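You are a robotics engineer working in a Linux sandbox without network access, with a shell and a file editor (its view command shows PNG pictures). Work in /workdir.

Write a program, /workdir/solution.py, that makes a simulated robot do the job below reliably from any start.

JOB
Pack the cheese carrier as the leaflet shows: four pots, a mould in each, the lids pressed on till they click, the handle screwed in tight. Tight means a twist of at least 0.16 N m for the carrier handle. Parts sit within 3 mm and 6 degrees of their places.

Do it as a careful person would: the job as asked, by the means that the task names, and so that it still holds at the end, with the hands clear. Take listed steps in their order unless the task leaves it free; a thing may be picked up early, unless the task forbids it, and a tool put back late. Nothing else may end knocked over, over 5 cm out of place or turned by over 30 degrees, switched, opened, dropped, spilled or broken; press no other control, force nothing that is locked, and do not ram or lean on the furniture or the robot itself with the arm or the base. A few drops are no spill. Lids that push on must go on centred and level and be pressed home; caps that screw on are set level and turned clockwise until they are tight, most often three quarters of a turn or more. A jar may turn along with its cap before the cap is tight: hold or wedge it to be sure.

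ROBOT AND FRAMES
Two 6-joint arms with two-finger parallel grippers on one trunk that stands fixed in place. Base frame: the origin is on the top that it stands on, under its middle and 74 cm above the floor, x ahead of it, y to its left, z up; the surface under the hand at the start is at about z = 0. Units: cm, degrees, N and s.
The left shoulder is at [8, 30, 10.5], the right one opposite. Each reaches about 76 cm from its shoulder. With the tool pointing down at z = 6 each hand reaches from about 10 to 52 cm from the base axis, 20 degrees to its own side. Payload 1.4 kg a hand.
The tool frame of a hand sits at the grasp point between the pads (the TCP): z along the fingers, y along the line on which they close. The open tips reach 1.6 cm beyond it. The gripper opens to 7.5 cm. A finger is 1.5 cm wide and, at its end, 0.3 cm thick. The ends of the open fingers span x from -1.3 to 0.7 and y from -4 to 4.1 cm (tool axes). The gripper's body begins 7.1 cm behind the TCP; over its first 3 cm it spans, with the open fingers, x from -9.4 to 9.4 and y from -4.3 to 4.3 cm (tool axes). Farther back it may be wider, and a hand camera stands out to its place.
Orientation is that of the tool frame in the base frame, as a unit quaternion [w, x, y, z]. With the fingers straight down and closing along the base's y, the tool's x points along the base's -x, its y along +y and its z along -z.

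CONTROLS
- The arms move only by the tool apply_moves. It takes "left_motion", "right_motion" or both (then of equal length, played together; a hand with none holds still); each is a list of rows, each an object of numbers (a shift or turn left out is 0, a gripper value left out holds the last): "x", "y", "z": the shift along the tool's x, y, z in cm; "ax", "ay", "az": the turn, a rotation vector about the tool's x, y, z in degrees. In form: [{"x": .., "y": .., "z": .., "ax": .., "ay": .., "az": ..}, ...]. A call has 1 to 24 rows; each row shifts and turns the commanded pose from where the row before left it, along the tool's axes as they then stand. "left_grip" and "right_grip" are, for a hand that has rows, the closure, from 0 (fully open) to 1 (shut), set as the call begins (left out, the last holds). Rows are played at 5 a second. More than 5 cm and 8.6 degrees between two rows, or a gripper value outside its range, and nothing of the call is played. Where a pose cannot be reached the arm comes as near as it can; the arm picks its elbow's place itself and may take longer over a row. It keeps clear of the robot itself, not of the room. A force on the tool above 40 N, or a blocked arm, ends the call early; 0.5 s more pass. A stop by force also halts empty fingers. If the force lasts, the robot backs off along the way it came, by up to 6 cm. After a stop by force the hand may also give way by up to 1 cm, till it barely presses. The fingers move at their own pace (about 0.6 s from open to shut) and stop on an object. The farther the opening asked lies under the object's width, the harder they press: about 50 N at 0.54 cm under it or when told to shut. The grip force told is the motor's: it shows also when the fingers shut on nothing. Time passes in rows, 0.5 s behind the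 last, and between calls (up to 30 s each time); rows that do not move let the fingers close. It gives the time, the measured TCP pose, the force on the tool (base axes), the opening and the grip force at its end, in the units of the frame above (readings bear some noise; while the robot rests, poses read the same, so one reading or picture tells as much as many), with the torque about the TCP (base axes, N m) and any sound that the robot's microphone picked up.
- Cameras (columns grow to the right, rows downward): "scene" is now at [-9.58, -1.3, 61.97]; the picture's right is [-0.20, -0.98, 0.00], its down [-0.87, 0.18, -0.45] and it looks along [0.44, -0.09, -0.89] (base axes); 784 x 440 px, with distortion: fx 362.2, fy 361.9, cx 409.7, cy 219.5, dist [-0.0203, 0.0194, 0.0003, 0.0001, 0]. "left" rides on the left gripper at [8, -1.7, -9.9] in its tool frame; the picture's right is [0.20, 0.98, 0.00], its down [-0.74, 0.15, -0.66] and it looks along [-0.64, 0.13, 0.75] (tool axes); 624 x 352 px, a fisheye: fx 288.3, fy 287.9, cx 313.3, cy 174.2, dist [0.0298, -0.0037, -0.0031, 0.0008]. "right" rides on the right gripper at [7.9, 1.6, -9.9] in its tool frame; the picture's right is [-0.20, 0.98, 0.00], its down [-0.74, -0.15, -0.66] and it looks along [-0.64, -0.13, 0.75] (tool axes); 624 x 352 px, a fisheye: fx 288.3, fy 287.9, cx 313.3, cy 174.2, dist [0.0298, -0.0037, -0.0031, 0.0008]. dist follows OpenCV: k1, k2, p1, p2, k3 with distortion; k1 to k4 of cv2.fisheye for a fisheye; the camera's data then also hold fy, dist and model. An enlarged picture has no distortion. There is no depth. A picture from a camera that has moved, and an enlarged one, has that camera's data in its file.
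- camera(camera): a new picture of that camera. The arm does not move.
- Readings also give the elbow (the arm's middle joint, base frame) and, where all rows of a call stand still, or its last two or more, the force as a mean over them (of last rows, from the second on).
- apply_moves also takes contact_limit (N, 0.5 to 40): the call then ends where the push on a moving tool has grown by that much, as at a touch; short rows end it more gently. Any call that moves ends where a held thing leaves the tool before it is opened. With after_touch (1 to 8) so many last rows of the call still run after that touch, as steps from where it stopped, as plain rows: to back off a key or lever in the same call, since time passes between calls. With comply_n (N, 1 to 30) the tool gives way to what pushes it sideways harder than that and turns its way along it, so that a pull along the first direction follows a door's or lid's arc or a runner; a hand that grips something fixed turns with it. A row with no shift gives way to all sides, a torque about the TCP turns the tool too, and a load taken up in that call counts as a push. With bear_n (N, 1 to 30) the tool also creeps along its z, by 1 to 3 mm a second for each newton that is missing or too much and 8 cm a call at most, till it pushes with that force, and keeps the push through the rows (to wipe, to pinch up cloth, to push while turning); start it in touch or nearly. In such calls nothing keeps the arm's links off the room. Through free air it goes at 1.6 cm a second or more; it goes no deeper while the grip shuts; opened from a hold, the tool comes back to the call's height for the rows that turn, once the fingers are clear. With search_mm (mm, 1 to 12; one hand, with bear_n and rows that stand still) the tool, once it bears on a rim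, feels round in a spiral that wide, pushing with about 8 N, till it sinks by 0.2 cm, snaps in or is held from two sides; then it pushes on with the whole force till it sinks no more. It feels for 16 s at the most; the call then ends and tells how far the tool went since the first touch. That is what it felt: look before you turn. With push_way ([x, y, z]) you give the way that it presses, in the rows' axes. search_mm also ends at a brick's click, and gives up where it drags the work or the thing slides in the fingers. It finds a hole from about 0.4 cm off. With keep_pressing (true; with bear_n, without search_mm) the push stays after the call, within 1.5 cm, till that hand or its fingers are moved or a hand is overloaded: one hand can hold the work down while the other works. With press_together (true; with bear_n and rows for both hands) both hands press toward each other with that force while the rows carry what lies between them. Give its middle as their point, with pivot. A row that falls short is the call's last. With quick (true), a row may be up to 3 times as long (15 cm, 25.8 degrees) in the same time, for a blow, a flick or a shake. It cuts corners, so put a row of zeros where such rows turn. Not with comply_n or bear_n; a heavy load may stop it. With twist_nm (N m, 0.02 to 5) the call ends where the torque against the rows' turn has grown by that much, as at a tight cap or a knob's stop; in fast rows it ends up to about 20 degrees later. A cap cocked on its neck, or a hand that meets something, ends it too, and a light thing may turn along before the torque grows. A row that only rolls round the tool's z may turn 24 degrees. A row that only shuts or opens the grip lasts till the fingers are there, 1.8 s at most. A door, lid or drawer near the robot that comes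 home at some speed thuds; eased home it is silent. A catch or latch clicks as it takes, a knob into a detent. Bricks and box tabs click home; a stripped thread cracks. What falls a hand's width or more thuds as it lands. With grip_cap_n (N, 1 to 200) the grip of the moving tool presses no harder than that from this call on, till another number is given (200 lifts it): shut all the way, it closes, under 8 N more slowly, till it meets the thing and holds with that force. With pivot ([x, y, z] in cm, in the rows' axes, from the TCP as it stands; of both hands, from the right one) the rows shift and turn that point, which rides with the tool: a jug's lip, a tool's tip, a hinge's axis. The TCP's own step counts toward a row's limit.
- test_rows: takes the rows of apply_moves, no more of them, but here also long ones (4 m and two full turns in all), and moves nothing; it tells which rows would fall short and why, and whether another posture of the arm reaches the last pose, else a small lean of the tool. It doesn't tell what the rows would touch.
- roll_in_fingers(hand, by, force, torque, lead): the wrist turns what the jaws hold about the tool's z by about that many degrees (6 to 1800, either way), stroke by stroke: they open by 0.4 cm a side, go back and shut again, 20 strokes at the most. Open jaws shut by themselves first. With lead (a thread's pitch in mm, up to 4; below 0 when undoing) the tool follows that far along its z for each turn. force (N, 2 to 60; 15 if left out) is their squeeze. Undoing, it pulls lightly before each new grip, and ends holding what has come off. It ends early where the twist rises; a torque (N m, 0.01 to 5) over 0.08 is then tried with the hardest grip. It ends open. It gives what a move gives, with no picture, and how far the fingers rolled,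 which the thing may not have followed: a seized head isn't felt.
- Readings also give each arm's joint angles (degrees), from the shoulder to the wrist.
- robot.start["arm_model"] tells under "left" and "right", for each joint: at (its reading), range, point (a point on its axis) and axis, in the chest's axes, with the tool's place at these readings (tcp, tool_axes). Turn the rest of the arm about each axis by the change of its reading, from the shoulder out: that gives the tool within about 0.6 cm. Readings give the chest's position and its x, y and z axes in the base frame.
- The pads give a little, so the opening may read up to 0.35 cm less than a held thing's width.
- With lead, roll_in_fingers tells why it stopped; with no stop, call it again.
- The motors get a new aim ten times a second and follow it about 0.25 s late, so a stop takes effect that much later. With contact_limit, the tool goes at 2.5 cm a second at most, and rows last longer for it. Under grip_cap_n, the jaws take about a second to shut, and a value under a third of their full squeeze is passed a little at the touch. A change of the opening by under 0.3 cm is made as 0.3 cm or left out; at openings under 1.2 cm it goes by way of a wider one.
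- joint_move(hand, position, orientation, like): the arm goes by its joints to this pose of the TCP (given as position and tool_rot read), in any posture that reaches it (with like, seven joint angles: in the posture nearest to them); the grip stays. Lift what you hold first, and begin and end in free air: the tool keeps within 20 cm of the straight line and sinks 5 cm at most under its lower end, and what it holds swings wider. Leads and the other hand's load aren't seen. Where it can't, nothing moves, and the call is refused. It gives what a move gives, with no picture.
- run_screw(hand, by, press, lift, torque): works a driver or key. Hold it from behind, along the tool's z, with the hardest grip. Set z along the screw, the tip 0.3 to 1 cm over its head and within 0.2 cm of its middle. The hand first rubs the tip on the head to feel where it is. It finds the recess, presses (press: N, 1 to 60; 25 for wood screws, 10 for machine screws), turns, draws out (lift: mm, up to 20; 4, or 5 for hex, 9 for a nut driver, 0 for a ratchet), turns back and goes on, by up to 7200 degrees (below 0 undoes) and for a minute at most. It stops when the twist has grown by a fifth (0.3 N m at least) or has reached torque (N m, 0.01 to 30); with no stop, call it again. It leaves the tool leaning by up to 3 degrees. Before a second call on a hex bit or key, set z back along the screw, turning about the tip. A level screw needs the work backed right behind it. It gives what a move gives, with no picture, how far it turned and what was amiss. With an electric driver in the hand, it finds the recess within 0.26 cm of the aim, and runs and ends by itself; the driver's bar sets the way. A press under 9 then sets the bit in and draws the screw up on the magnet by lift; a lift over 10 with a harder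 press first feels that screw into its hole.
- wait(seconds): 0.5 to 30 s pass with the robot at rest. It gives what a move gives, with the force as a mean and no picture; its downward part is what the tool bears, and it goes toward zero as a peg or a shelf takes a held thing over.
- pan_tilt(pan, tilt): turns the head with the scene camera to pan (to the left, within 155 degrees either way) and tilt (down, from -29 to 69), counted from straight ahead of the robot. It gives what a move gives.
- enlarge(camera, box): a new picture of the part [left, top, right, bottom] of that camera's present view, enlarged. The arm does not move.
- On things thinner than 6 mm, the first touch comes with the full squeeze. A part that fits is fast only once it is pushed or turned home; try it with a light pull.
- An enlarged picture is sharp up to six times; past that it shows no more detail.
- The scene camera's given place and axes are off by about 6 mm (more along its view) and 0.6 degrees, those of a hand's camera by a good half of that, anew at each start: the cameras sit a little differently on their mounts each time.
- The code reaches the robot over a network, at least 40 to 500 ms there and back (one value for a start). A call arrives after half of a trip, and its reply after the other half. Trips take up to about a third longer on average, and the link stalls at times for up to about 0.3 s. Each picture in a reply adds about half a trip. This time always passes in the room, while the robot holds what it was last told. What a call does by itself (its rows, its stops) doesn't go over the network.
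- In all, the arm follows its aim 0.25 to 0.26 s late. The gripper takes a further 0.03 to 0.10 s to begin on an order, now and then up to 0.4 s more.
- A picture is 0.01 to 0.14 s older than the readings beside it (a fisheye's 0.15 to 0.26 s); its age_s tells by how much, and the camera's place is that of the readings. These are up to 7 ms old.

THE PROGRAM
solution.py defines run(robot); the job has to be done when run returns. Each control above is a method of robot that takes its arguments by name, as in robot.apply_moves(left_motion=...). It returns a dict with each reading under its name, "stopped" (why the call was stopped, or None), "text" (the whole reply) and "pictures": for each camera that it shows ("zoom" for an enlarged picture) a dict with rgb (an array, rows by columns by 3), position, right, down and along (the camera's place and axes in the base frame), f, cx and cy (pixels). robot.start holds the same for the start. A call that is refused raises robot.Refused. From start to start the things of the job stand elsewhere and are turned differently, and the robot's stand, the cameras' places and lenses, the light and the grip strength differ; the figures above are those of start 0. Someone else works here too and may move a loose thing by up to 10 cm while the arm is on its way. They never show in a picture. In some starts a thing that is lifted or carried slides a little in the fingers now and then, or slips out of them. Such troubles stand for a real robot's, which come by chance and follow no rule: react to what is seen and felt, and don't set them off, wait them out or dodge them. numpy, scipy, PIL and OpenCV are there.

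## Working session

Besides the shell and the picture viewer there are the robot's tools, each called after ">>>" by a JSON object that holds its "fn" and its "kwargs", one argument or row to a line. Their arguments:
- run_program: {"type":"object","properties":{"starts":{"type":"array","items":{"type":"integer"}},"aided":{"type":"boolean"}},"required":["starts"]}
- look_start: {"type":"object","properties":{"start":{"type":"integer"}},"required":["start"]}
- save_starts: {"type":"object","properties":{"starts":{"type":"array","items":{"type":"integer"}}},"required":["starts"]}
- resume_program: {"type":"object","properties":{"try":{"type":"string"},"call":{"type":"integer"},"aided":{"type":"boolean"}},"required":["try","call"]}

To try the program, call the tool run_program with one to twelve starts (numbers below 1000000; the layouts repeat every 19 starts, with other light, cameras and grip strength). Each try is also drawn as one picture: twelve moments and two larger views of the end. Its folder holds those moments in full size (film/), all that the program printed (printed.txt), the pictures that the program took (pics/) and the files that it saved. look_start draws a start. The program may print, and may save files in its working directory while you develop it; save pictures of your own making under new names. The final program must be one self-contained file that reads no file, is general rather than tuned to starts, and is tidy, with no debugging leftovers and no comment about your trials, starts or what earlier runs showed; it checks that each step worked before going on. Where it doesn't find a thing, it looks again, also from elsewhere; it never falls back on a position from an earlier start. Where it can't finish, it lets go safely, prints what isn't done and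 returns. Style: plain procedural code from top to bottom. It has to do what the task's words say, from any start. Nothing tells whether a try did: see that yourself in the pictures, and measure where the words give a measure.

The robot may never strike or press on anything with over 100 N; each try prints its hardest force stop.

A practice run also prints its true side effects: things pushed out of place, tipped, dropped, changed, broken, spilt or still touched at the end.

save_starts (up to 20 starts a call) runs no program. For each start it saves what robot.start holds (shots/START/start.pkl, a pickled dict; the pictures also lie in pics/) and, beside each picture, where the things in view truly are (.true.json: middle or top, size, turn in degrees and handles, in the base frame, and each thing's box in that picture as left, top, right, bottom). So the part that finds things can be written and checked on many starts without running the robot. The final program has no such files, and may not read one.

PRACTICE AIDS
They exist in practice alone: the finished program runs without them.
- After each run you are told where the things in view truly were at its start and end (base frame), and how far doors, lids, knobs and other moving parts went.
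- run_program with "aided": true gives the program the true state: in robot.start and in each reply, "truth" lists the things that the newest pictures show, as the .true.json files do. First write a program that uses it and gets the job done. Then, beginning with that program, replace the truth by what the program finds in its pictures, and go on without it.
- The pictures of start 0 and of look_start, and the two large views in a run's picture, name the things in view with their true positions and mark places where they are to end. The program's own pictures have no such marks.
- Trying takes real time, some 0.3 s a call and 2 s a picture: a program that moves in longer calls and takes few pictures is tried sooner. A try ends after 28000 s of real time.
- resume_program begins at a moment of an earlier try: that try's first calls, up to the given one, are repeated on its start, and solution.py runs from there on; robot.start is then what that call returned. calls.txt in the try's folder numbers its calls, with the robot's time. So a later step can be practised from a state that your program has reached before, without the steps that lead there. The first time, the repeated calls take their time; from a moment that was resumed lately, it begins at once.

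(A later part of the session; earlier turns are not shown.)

```bash
cd /workdir/dev; cat core.py; cat dbg.py build.py
```

```text
"""Packs the cheese carrier: pots, moulds, lids and handle. Units are cm, degrees and N, in the base frame."""
import cv2
import numpy as np
from scipy.ndimage import map_coordinates
from scipy.spatial import cKDTree
from scipy.spatial.transform import Rotation

# ---------------------------------------------------------------- the things

UP = np.array([0.0, 0.0, 1.0])

# Per part: its hand, number and height; what it goes onto, its foot's height over the carrier's plate and how deep it
# goes in; where it is gripped when it stands and when it lies (height on the part, depth on the pad, width there);
# the tilt from which it settles upright by itself, and the tilts at which it can rest on a table.
PARTS = {
    "pot": dict(hand="left", count=4, height=5.0, onto="socket", seat=0.0, depth=1.6,
                standing=(4.0, 0.3, 5.35), lying=(3.3, 0.3, 5.25), steady=27, rests=(0, 88, 180)),
    "mould": dict(hand="right", count=4, height=5.2, onto="pot", seat=1.2, depth=3.82,
                  standing=(4.55, 0.3, 5.35), lying=(4.4, 0.3, 5.35), steady=22, rests=(0, 83, 180)),
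    "lid": dict(hand="right", count=4, height=2.2, onto="mould", seat=6.0, depth=0.4,
                standing=(1.9, 0.75, 1.85), lying=(0.6, 0.7, 5.5), steady=70, rests=(0, 143, 180)),
    "handle": dict(hand="right", count=1, height=10.5, onto="boss", seat=1.56, depth=0.8,
                   standing=(9.35, 0.2, 2.9), lying=(9.3, 0.65, 2.9), steady=0, rests=(0, 90)),
}

# The four sockets and the middle of the carrier's plate.
PLACES = np.array([(4.39, 4.39, 1.4), (4.39, -4.39, 1.4), (-4.39, 4.39, 1.4), (-4.39, -4.39, 1.4), (0.0, 0.0, 1.4)])
MIDDLE = 4
CARRIER = [("boss" if k == MIDDLE else "socket", foot) for k, foot in enumerate(PLACES)]

# Outline of one open finger near its tip, in the tool frame.
FINGER_LINES = np.array([[(0.45, 4.07, 1.6), (0.6, 4.35, -0.72)], [(0.6, 4.35, -0.72), (0.7, 4.76, -2.5)],
                         [(-0.38, 3.75, 1.5), (-2.92, 3.75, -1.5)], [(0.45, 3.75, 1.6), (0.45, 4.07, 1.6)],
                         [(0.45, 3.75, 1.6), (-0.38, 3.75, 1.6)]])

# Turned shapes, in cm from their foot: sharp rims (height, radius) and walls (height, radius, height, radius).
SHAPES = {
    "pot": {"rims": [(5.0, 2.675), (5.0, 2.4), (0.3, 2.45)], "walls": [(0.3, 2.45, 5.0, 2.675)]},
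    "mould": {"rims": [(5.2, 2.675), (5.2, 2.37), (3.82, 2.675), (0.16, 2.07)],
              "walls": [(3.82, 2.675, 5.2, 2.675), (0.16, 2.07, 3.82, 2.27)]},
    "lid": {"rims": [(0.7, 2.65), (0.49, 2.75), (2.2, 0.79), (0.7, 0.77), (1.91, 0.93)],
            "walls": [(0.49, 2.75, 0.7, 2.65), (0.7, 0.77, 1.91, 0.77), (1.91, 0.93, 2.2, 0.79)]},
    "handle": {"rims": [(0.0, 1.39), (1.1, 1.39), (8.33, 1.47), (10.47, 1.28)],
               "walls": [(0.0, 1.39, 1.1, 1.39), (1.1, 1.39, 1.6, 0.6), (1.6, 0.6, 7.42, 0.6), (7.42, 0.68, 8.33, 1.47),
                         (8.33, 1.47, 10.33, 1.47), (10.33, 1.47, 10.47, 1.28)]},
    "socket": {"rims": [(1.56, 3.19), (1.56, 2.79), (0.0, 3.19)], "walls": [(0.0, 3.19, 1.56, 3.19)]},
    "boss": {"rims": [(1.56, 1.33), (0.0, 1.38), (2.33, 0.3)], "walls": [(0.0, 1.38, 1.56, 1.38), (1.56, 0.38, 2.3, 0.38)]},
    "fingers": {"rims": [], "walls": [], "lines": np.vstack([FINGER_LINES, FINGER_LINES * [1, -1, 1]])},
}

# Spots on each part that show its colour.
CORES = {"pot": [(0, 0, 1.5), (0, 0, 3.0), (1.5, 0, 4.3), (-1.5, 0, 4.3), (0, 1.5, 4.3), (0, -1.5, 4.3)],
         "mould": [(0, 0, 5.0), (1.3, 0, 4.8), (-1.3, 0, 4.8), (0, 1.3, 4.8), (0, -1.3, 4.8)],
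         "lid": [(0, 0, 1.5), (1.9, 0, 0.6), (-1.9, 0, 0.6), (0, 1.9, 0.6), (0, -1.9, 0.6)],
         "handle": [(0, 0, 9.4), (0.7, 0, 9.4), (-0.7, 0, 9.4), (0, 0.7, 9.4), (0, -0.7, 9.4)]}


def unit(v):
    return v / np.linalg.norm(v, axis=-1, keepdims=True)


def turn(vector):
    return Rotation.from_rotvec(np.asarray(vector, float), degrees=True).as_matrix()


def between(a, b):
    """The shortest turn that takes direction a to direction b."""
    return Rotation.align_vectors([b], [a])[0].as_matrix()


def compass(direction):
    return np.degrees(np.arctan2(direction[1], direction[0]))


def thing(parts, place, axes=None):
    """A rigid group of shapes: one shape's name, or a list of (name, foot in the group's own frame)."""
    if isinstance(parts, str):
        parts = [(parts, np.zeros(3))]
    return {"name": parts[0][0], "parts": parts, "p": np.array(place, float), "R": np.eye(3) if axes is None else axes}


def middle(item):
    return item["p"] + item["R"][:, 2] * (PARTS[item["name"]]["height"] / 2 if item["name"] in PARTS else 0)


def apart(one, other):
    return np.linalg.norm(middle(one) - middle(other))


def tilt_of(item):
    return np.degrees(np.arccos(np.clip(item["R"][2, 2], -1, 1)))


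def lowest(item):
    axis = item["R"][:, 2]
    return item["p"][2] + min(z * axis[2] - r * np.hypot(*axis[:2]) for z, r in SHAPES[item["name"]]["rims"] + [(0, 1)])


def resting(name, tilt, heading, spot):
    """The part tipped toward the heading, with its middle over the spot and its lowest point at the spot's height."""
    item = thing(name, np.zeros(3), turn([0, 0, heading]) @ turn([0, tilt, 0]))
    return dict(item, p=spot - np.append(middle(item)[:2], lowest(item)))


# ---------------------------------------------------------------- finding things in pictures

def project(view, points):
    """Pixels of base-frame points in an enlarged (distortion-free) picture."""
    d = points - view["position"]
    depth = np.maximum(d @ view["along"], 0.5)
    return np.stack([view["cx"] + view["f"] * (d @ view["right"]) / depth,
                     view["cy"] + view["f"] * (d @ view["down"]) / depth], -1)


def find_edges(view):
    """Adds the picture's edge points, and per edge direction the distance to the nearest of them."""
    image = cv2.GaussianBlur(np.sqrt(view["rgb"].astype(np.float32) + 12.0) * 20.0, (0, 0), 1.1)
    gx, gy = cv2.Sobel(image, cv2.CV_32F, 1, 0), cv2.Sobel(image, cv2.CV_32F, 0, 1)
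    xx, yy, xy = (gx * gx).mean(2), (gy * gy).mean(2), (gx * gy).mean(2)
    angle = 0.5 * np.arctan2(2 * xy, xx - yy)
    strength = np.sqrt(0.5 * (xx + yy + np.hypot(xx - yy, 2 * xy)))
    low = max(9.0, 2.2 * float(np.median(strength)))
    crest = cv2.Canny((8 * strength * np.cos(angle)).astype(np.int16), (8 * strength * np.sin(angle)).astype(np.int16),
                      8 * low, 16 * low, L2gradient=True)
    v, u = np.nonzero(crest)
    a = angle[v, u]
    before, after = (map_coordinates(strength, [v + s * np.sin(a), u + s * np.cos(a)], order=1, mode="nearest")
                     for s in (-1, 1))
    shift = np.clip(0.5 * (after - before) / np.maximum(2 * strength[v, u] - before - after, 1e-3), -0.7, 0.7)
    view["edges"] = np.c_[u + shift * np.cos(a), v + shift * np.sin(a)]
    view["tree"] = cKDTree(np.c_[view["edges"], 6 * np.cos(2 * a), 6 * np.sin(2 * a)])
    view["gaps"] = np.empty((8,) + crest.shape, np.float32)
    for k in range(8):
        alike = np.cos(2 * a - k * np.pi / 4) > 0.75
        blank = np.ones(crest.shape, np.uint8)
        blank[v[alike], u[alike]] = 0
        view["gaps"][k] = cv2.distanceTransform(blank, cv2.DIST_L2, 3)
    view.setdefault("clear", np.ones(crest.shape, bool))
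    r, g, b = cv2.split(cv2.GaussianBlur(view["rgb"].astype(np.float32), (0, 0), 1.5) + 2.0)
    view["tints"] = {"pot": (r > 1.45 * g) & (r > 1.5 * b), "lid": (b > 1.35 * g) & (b > 1.55 * r),
                     "handle": (r > 1.35 * b) & (r > 40) & (np.abs(g - b - 0.58 * (r - b)) < 0.25 * (r - b)),
                     "mould": (np.minimum(r, b) > 0.72 * np.maximum(r, b)) & (g > 70)}


def hidden(points, eye, item, margin):
    """Which points the item's walls, grown by the margin, hide from the eye."""
    out = np.zeros(len(points), bool)
    start, way = (eye - item["p"]) @ item["R"], (points - eye) @ item["R"]
    rise = np.where(np.abs(way[:, 2]) < 1e-6, 1e-6, way[:, 2])
    for name, foot in item["parts"]:
        o = start - foot
        for z0, r0, z1, r1 in SHAPES[name]["walls"]:
            flare = (r1 - r0) / (z1 - z0)
            radius, growth = r0 + margin + flare * (o[2] - z0), flare * rise
            a = way[:, 0] ** 2 + way[:, 1] ** 2 - growth ** 2
            b = way[:, :2] @ o[:2] - radius * growth
            low, high = (z0 - margin - o[2]) / rise, (z1 + margin - o[2]) / rise
            enter, leave = np.maximum(np.minimum(low, high), 0), np.minimum(np.maximum(low, high), 1)
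            t = np.stack([enter, leave, np.clip(-b / np.maximum(a, 1e-9), enter, leave)])
            out |= (enter < leave) & ((a * t * t + 2 * b * t).min(0) + o[:2] @ o[:2] < radius ** 2)
    return out


def outline(view, item, others=(), spacing=0.3):
    """The item's edges that the view should show: points and their directions, in the item's frame."""
    eye = (view["position"] - item["p"]) @ item["R"]
    points, ways = [], []
    for name, foot in item["parts"]:
        for height, radius in SHAPES[name]["rims"]:
            a = np.linspace(0, 2 * np.pi, int(2 * np.pi * radius / spacing) + 1, endpoint=False)
            points.append(foot + np.c_[radius * np.cos(a), radius * np.sin(a), np.full(len(a), height)])
            ways.append(np.c_[-np.sin(a), np.cos(a), 0 * a])
        for a, b in np.array(SHAPES[name].get("lines", ())):
            share = np.linspace(0, 1, 2 * int(np.linalg.norm(b - a) / spacing * 2) + 3)[1::2]
            points.append(foot + a + np.outer(share, b - a))
            ways.append(np.tile(unit(b - a), (len(share), 1)))
        o = eye - foot
        for z0, r0, z1, r1 in SHAPES[name]["walls"]:
            flare, z = (r1 - r0) / (z1 - z0), np.arange(z0 + spacing / 2, z1 - 0.1, spacing)
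            cosine = (r0 + flare * (o[2] - z0)) / max(np.hypot(o[0], o[1]), 1e-6)
            for side in (-1, 1) if abs(cosine) < 0.95 else ():
                a = np.arctan2(o[1], o[0]) + side * np.arccos(cosine)
                way = np.array([flare * np.cos(a), flare * np.sin(a), 1.0])
                points.append(foot + [r0 * np.cos(a), r0 * np.sin(a), z0] + np.outer(z - z0, way))
                ways.append(np.tile(unit(way), (len(z), 1)))
    points, ways = np.vstack(points), np.vstack(ways)
    world = points @ item["R"].T + item["p"]
    keep = ~hidden(world, view["position"], item, -0.04)
    for other in others:
        keep &= ~hidden(world, view["position"], other, 0.12)
    return points[keep], ways[keep]


def in_view(view, pixels):
    """Rounded pixel indices, and which of them lie in the picture and clear of the fingers."""
    rows, columns = view["clear"].shape
    u, v = np.rint(pixels[..., 0]).astype(int), np.rint(pixels[..., 1]).astype(int)
    inside = (u > 1) & (u < columns - 2) & (v > 1) & (v < rows - 2)
    u, v = np.clip(u, 0, columns - 1), np.clip(v, 0, rows - 1)
    return u, v, inside & view["clear"][v, u]


def edge_normals(view, world, ways):
    pixels = project(view, world)
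    step = project(view, world + 0.02 * ways) - pixels
    return pixels, np.arctan2(step[..., 0], -step[..., 1])


def match(view, item, points, ways, shifts, reach):
    """For each shift of the item, the share of its outline that lies within reach (pixels) of like edges."""
    world = points @ item["R"].T + item["p"]
    _, angle = edge_normals(view, world, ways @ item["R"].T)
    u, v, seen = in_view(view, project(view, world + shifts[:, None]))
    gap = view["gaps"][np.rint(angle * 8 / np.pi).astype(int) % 8, v, u]
    return (np.maximum(0, 1 - gap / reach) * seen).sum(1) / np.maximum(seen.sum(1), 0.5 * len(points) + 1)


def refine(view, item, others=(), slack=(1.0, 1.0, 1.0, 4.0, 4.0, 4.0), reaches=(5, 4, 3, 2.2, 1.6, 1.2, 1.2)):
    """Fits the item's pose to the edges; slack is how far it may be off (cm along, degrees about x, y, z)."""
    item = dict(item)
    moved, stiffness = np.zeros(6), np.diag(4.0 / np.square(slack))
    for k, reach in enumerate(reaches):
        if k in (0, 3):
            points, ways = outline(view, item, others)
            if len(points) < 30:
                return dict(item, fit=0.0, count=0)
        world = points @ item["R"].T + item["p"]
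        centre = world.mean(0)
        pixels, angle = edge_normals(view, world, ways @ item["R"].T)
        normal = np.c_[np.cos(angle), np.sin(angle)]
        seen = in_view(view, pixels)[2]
        distance, nearest = view["tree"].query(np.c_[pixels, 6 * np.cos(2 * angle), 6 * np.sin(2 * angle)])
        error = ((view["edges"][nearest] - pixels) * normal).sum(1)
        weight = seen * (distance < 2 * reach + 2.5) / (1 + (error / reach) ** 2) ** 2
        slope = np.stack([((project(view, world + 0.01 * e) - pixels) * normal).sum(1) * 100 for e in np.eye(3)], 1)
        jacobian = np.c_[slope, np.radians(np.cross(world - centre, slope))]
        step = np.linalg.solve(jacobian.T @ (jacobian * weight[:, None]) + stiffness,
                               jacobian.T @ (weight * error) - stiffness @ moved)
        moved += step
        item["p"] = centre + step[:3] + turn(step[3:]) @ (item["p"] - centre)
        item["R"] = turn(step[3:]) @ item["R"]
    item["count"] = int(seen.sum())
    item["fit"] = float((seen * (distance < 4) / (1 + (error / 1.5) ** 4)).sum() / max(seen.sum(), 0.4 * len(points)))
    return item


def locate(view, item, others=(), spread=1.5, slack=(1.0, 1.0, 1.0, 4.0, 4.0, 4.0), tries=6):
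    """Searches a cube of half-width spread round the item's pose and refines the best few matches."""
    points, ways = outline(view, item, others, 0.45)
    if len(points) < 8:
        return dict(item, fit=0.0, count=0)
    sight = unit(points.mean(0) @ item["R"].T + item["p"] - view["position"])
    across = unit(np.cross(sight, view["down"]))
    flat, deep = np.linspace(-spread, spread, 25), np.linspace(-spread, spread, 9)
    shifts = np.stack(np.meshgrid(flat, flat, deep), -1).reshape(-1, 3) @ [across, np.cross(sight, across), sight]
    scale = view["f"] / ((item["p"] - view["position"]) @ view["along"])
    score = match(view, item, points, ways, shifts, max(3.0, scale * spread / 10))
    found = []
    for _ in range(tries):
        best = shifts[score.argmax()]
        found.append(refine(view, dict(item, p=item["p"] + best), others, slack))
        off = shifts - best
        score[np.linalg.norm(off - 0.75 * np.outer(off @ sight, sight), axis=1) < 0.14 * spread] = -1
    return max(found, key=lambda candidate: candidate["fit"])


def tinted(view, item, shifts=np.zeros((1, 3)), others=()):
    """For each shift of the item, whether the picture has the item's colour there, and not from another thing."""
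    name = item["name"]
    if name not in CORES:
        return np.ones(len(shifts), bool)
    spots = np.array(CORES[name]) @ item["R"].T + item["p"] + shifts[:, None]
    u, v, seen = in_view(view, project(view, spots))
    for other in others:
        seen &= ~hidden(spots.reshape(-1, 3), view["position"], other, 0.0).reshape(seen.shape)
    return (view["tints"][name][v, u] & seen).sum(1) >= np.maximum(0.6 * seen.sum(1), 2)


def worth(item):
    """How much of the picture a fit explains, less what it lacks."""
    return item["count"] * (item["fit"] - 0.45)


def in_line(view, item, other):
    sight = unit(middle(item) - view["position"])
    return np.linalg.norm(np.cross(middle(other) - middle(item), sight)) < 2.3


def scan(view, postures, centre, half, slack, others=(), tries=14, step=0.4):
    """Slides each posture of a thing over the table, half (x, y) to each side of the centre; gives the best fits."""
    tile = np.arange(-5.0, 5.0, step)
    shifts = np.stack(np.meshgrid(tile, tile, [0.0]), -1).reshape(-1, 3)
    peaks = []
    for x in centre[0] + np.arange(5 - half[0], half[0], 10.0):
        for y in centre[1] + np.arange(5 - half[1], half[1], 10.0):
            for posture in postures:
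                probe = dict(posture, p=posture["p"] + [x, y, 0])
                likely = shifts[tinted(view, probe, shifts)]
                likely = likely[tinted(view, probe, likely, others)] if len(likely) else likely
                depth = (probe["p"] - view["position"]) @ view["along"]
                if len(likely) and depth > 5:
                    points, ways = outline(view, probe, spacing=0.6)
                    score = match(view, probe, points, ways, likely, max(3.0, view["f"] * step / depth))
                    while score.max() > 0.25:
                        best = likely[score.argmax()]
                        peaks.append(((score.max() - 0.2) * len(points) ** 0.5, dict(probe, p=probe["p"] + best)))
                        score[np.linalg.norm(likely - best, axis=1) < 4] = 0
    chosen = []
    for _, item in sorted(peaks, key=lambda peak: -peak[0]):
        if len(chosen) < tries and sum(apart(item, c) < 2.5 for c in chosen) < min(len(postures), 5):
            chosen.append(item)
    found = []
    for item in sorted((refine(view, c, others, slack) for c in chosen), key=worth, reverse=True):
        if item["fit"] > 0.4 and all(apart(item, c) > 3.5 for c in found):
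            item = max(item, locate(view, item, others, 0.8, slack), key=worth)
        in_sight = item["count"] > 0.5 * len(outline(view, item)[0]) and tinted(view, item, others=others)[0]
        if in_sight and all(apart(item, c) > 3.5 and not in_line(view, item, c) for c in found):
            found.append(item)
    return found


import pickle, time, os, signal  #D
np.set_printoptions(precision=2, suppress=True, linewidth=200)  #D
DBG = {"n": 0, "t": time.time(), "log": [], "first": 0}  #D
def dbg_alarm(*a):  #D
    print("WATCHDOG", flush=True); dbg_flush(); os._exit(3)  #D
signal.signal(signal.SIGALRM, dbg_alarm); signal.alarm(WALL)  #D
def dbg_flush():  #D
    pickle.dump(DBG["log"], open("log.pkl", "wb"))  #D
def dbg(*a):  #D
    print("   ", *[round(x, 2) if isinstance(x, float) else x for x in a])  #D
def dbg_call(name, args, r):  #D
    DBG["n"] += 1  #D
    if time.time() - DBG["t"] > WALL or DBG["n"] - DBG["first"] > 1200: dbg_alarm()  #D
    known = ("stopped", "text", "clock", "pictures", "truth", "chest position", "chest axes", "head pan, tilt", "taken")  #D
    extra = {k: v for k, v in r.items() if k not in known and not k.startswith(("left_", "right_", "stopped")) and "joints allow" not in k}  #D
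    if name in ("enlarge", "pan_tilt"):  #D
        return  #D
    DBG["log"].append((DBG["n"], name, args, {k: v for k, v in r.items() if k != "pictures"}))  #D
    hand = args.get("hand") or ("left" if "left_motion" in args else "right")  #D
    opts = {k: (len(v) if k.endswith("motion") else np.round(v, 2) if not isinstance(v, str) else v) for k, v in args.items()}  #D
    print(f"#{DBG['n']} t={r.get('clock')} w={time.time()-DBG['t']:.0f}", name if name != "apply_moves" else "", " ".join(f"{k}={v}" for k, v in opts.items()), "->", r.get(hand + "_position"), "F", r.get(hand + "_contact_force"), "T", r.get(hand + "_torque"), "w", r.get(hand + "_grip_width"), r.get(hand + "_gripper_force"), ("STOP " + str(r["stopped"])) if r["stopped"] else "", extra or "")  #D
def dbg_show(tag, view, items, others=()):  #D
    im = view["rgb"].copy()  #D
    cols = [(255, 255, 0), (255, 0, 255), (0, 255, 255), (0, 255, 0)]  #D
    for i, it in enumerate(items):  #D
        P, _ = outline(view, it, [o for o in list(items) + list(others) if o is not it])  #D
        u, v, seen = in_view(view, project(view, P @ it["R"].T + it["p"]))  #D
        for a, b in zip(u[seen], v[seen]): im[b:b + 2, a:a + 2] = cols[i % 4]  #D
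    cv2.putText(im, " ".join(f"{it.get('fit', 0):.2f}" for it in items), (5, im.shape[0] - 8), 0, 0.6, (0, 255, 0), 2)  #D
    cv2.imwrite(f"v{DBG['n']:03d}_{tag}.jpg", im[:, :, ::-1], [1, 85])  #D
    with open(f"v{DBG['n']:03d}_{tag}.pkl", "wb") as f:  #D
        pickle.dump({"view": {k: view[k] for k in ("position", "right", "down", "along", "f", "cx", "cy")}, "png": cv2.imencode(".png", view["rgb"])[1], "clear": np.packbits(view["clear"]), "items": items, "others": list(others)}, f)  #D
    print(f"    v{DBG['n']}", tag, "; ".join(f"{it['p']} {it['R'][:, 2]} fit {it.get('fit', 0):.2f}/{it.get('count', 0)}" for it in items[:6]))  #D
def dbg_save(tag):  #D
    keep = {k: v for k, v in state.items() if k not in ("robot", "reading")}  #D
    keep["head"] = {k: v for k, v in keep["head"].items() if k != "rgb"}  #D
    keep["reading"] = {k: v for k, v in state["reading"].items() if k not in ("pictures", "arm_model")}  #D
    pickle.dump(keep, open(f"state_{DBG['n']}.pkl", "wb")); dbg_flush()  #D
    print("SAVED", tag, DBG["n"], flush=True)  #D
def dbg_load():  #D
    if RESUME is None: return False  #D
    import base64  #D
    state.update(pickle.loads(base64.b64decode(RESUME[1]))); DBG["n"] = DBG["first"] = RESUME[0]  #D
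    for h in SIDE:  #D
        if np.shape(state[h]["skew"]) == (3, 3):  #D
            A = read_axes(h); v = A @ Rotation.from_matrix(state[h]["skew"]).as_rotvec(degrees=True)  #D
            state[h]["skew"] = v @ np.linalg.inv(wrist_axles(h, reading(h, "position"), A)); state["head offset"] = -2.4; state["loose"] = []  #D
    return True  #D
import sys,base64,re,os
os.chdir('/workdir/dev')
parts=[a for a in sys.argv[1:] if a.endswith('.py')] or ['job.py']
res=[a for a in sys.argv[1:] if a.endswith('.pkl')]
wall=[int(a) for a in sys.argv[1:] if a.isdigit()] or [2100]
s=open('core.py').read()+f'WALL = {wall[0]}  #D\n'+''.join(open(f).read() for f in ['dbg.py','arm.py']+parts)
r='None'
if res: r=repr((int(re.findall(r'state_(\d+)',res[0])[0]),base64.b64encode(open(res[0],'rb').read()).decode()))
s+=f'RESUME = {r}  #D\n'
if 'final' in sys.argv:
    s=''.join(open(f).read() for f in ['core.py','arm.py']+parts)
    s=''.join(l for l in s.splitlines(True) if not l.rstrip().endswith('#D'))
compile(s,'solution.py','exec')
open('/workdir/dev/built.py' if 'test' in sys.argv else '/workdir/solution.py','w').write(s)
```

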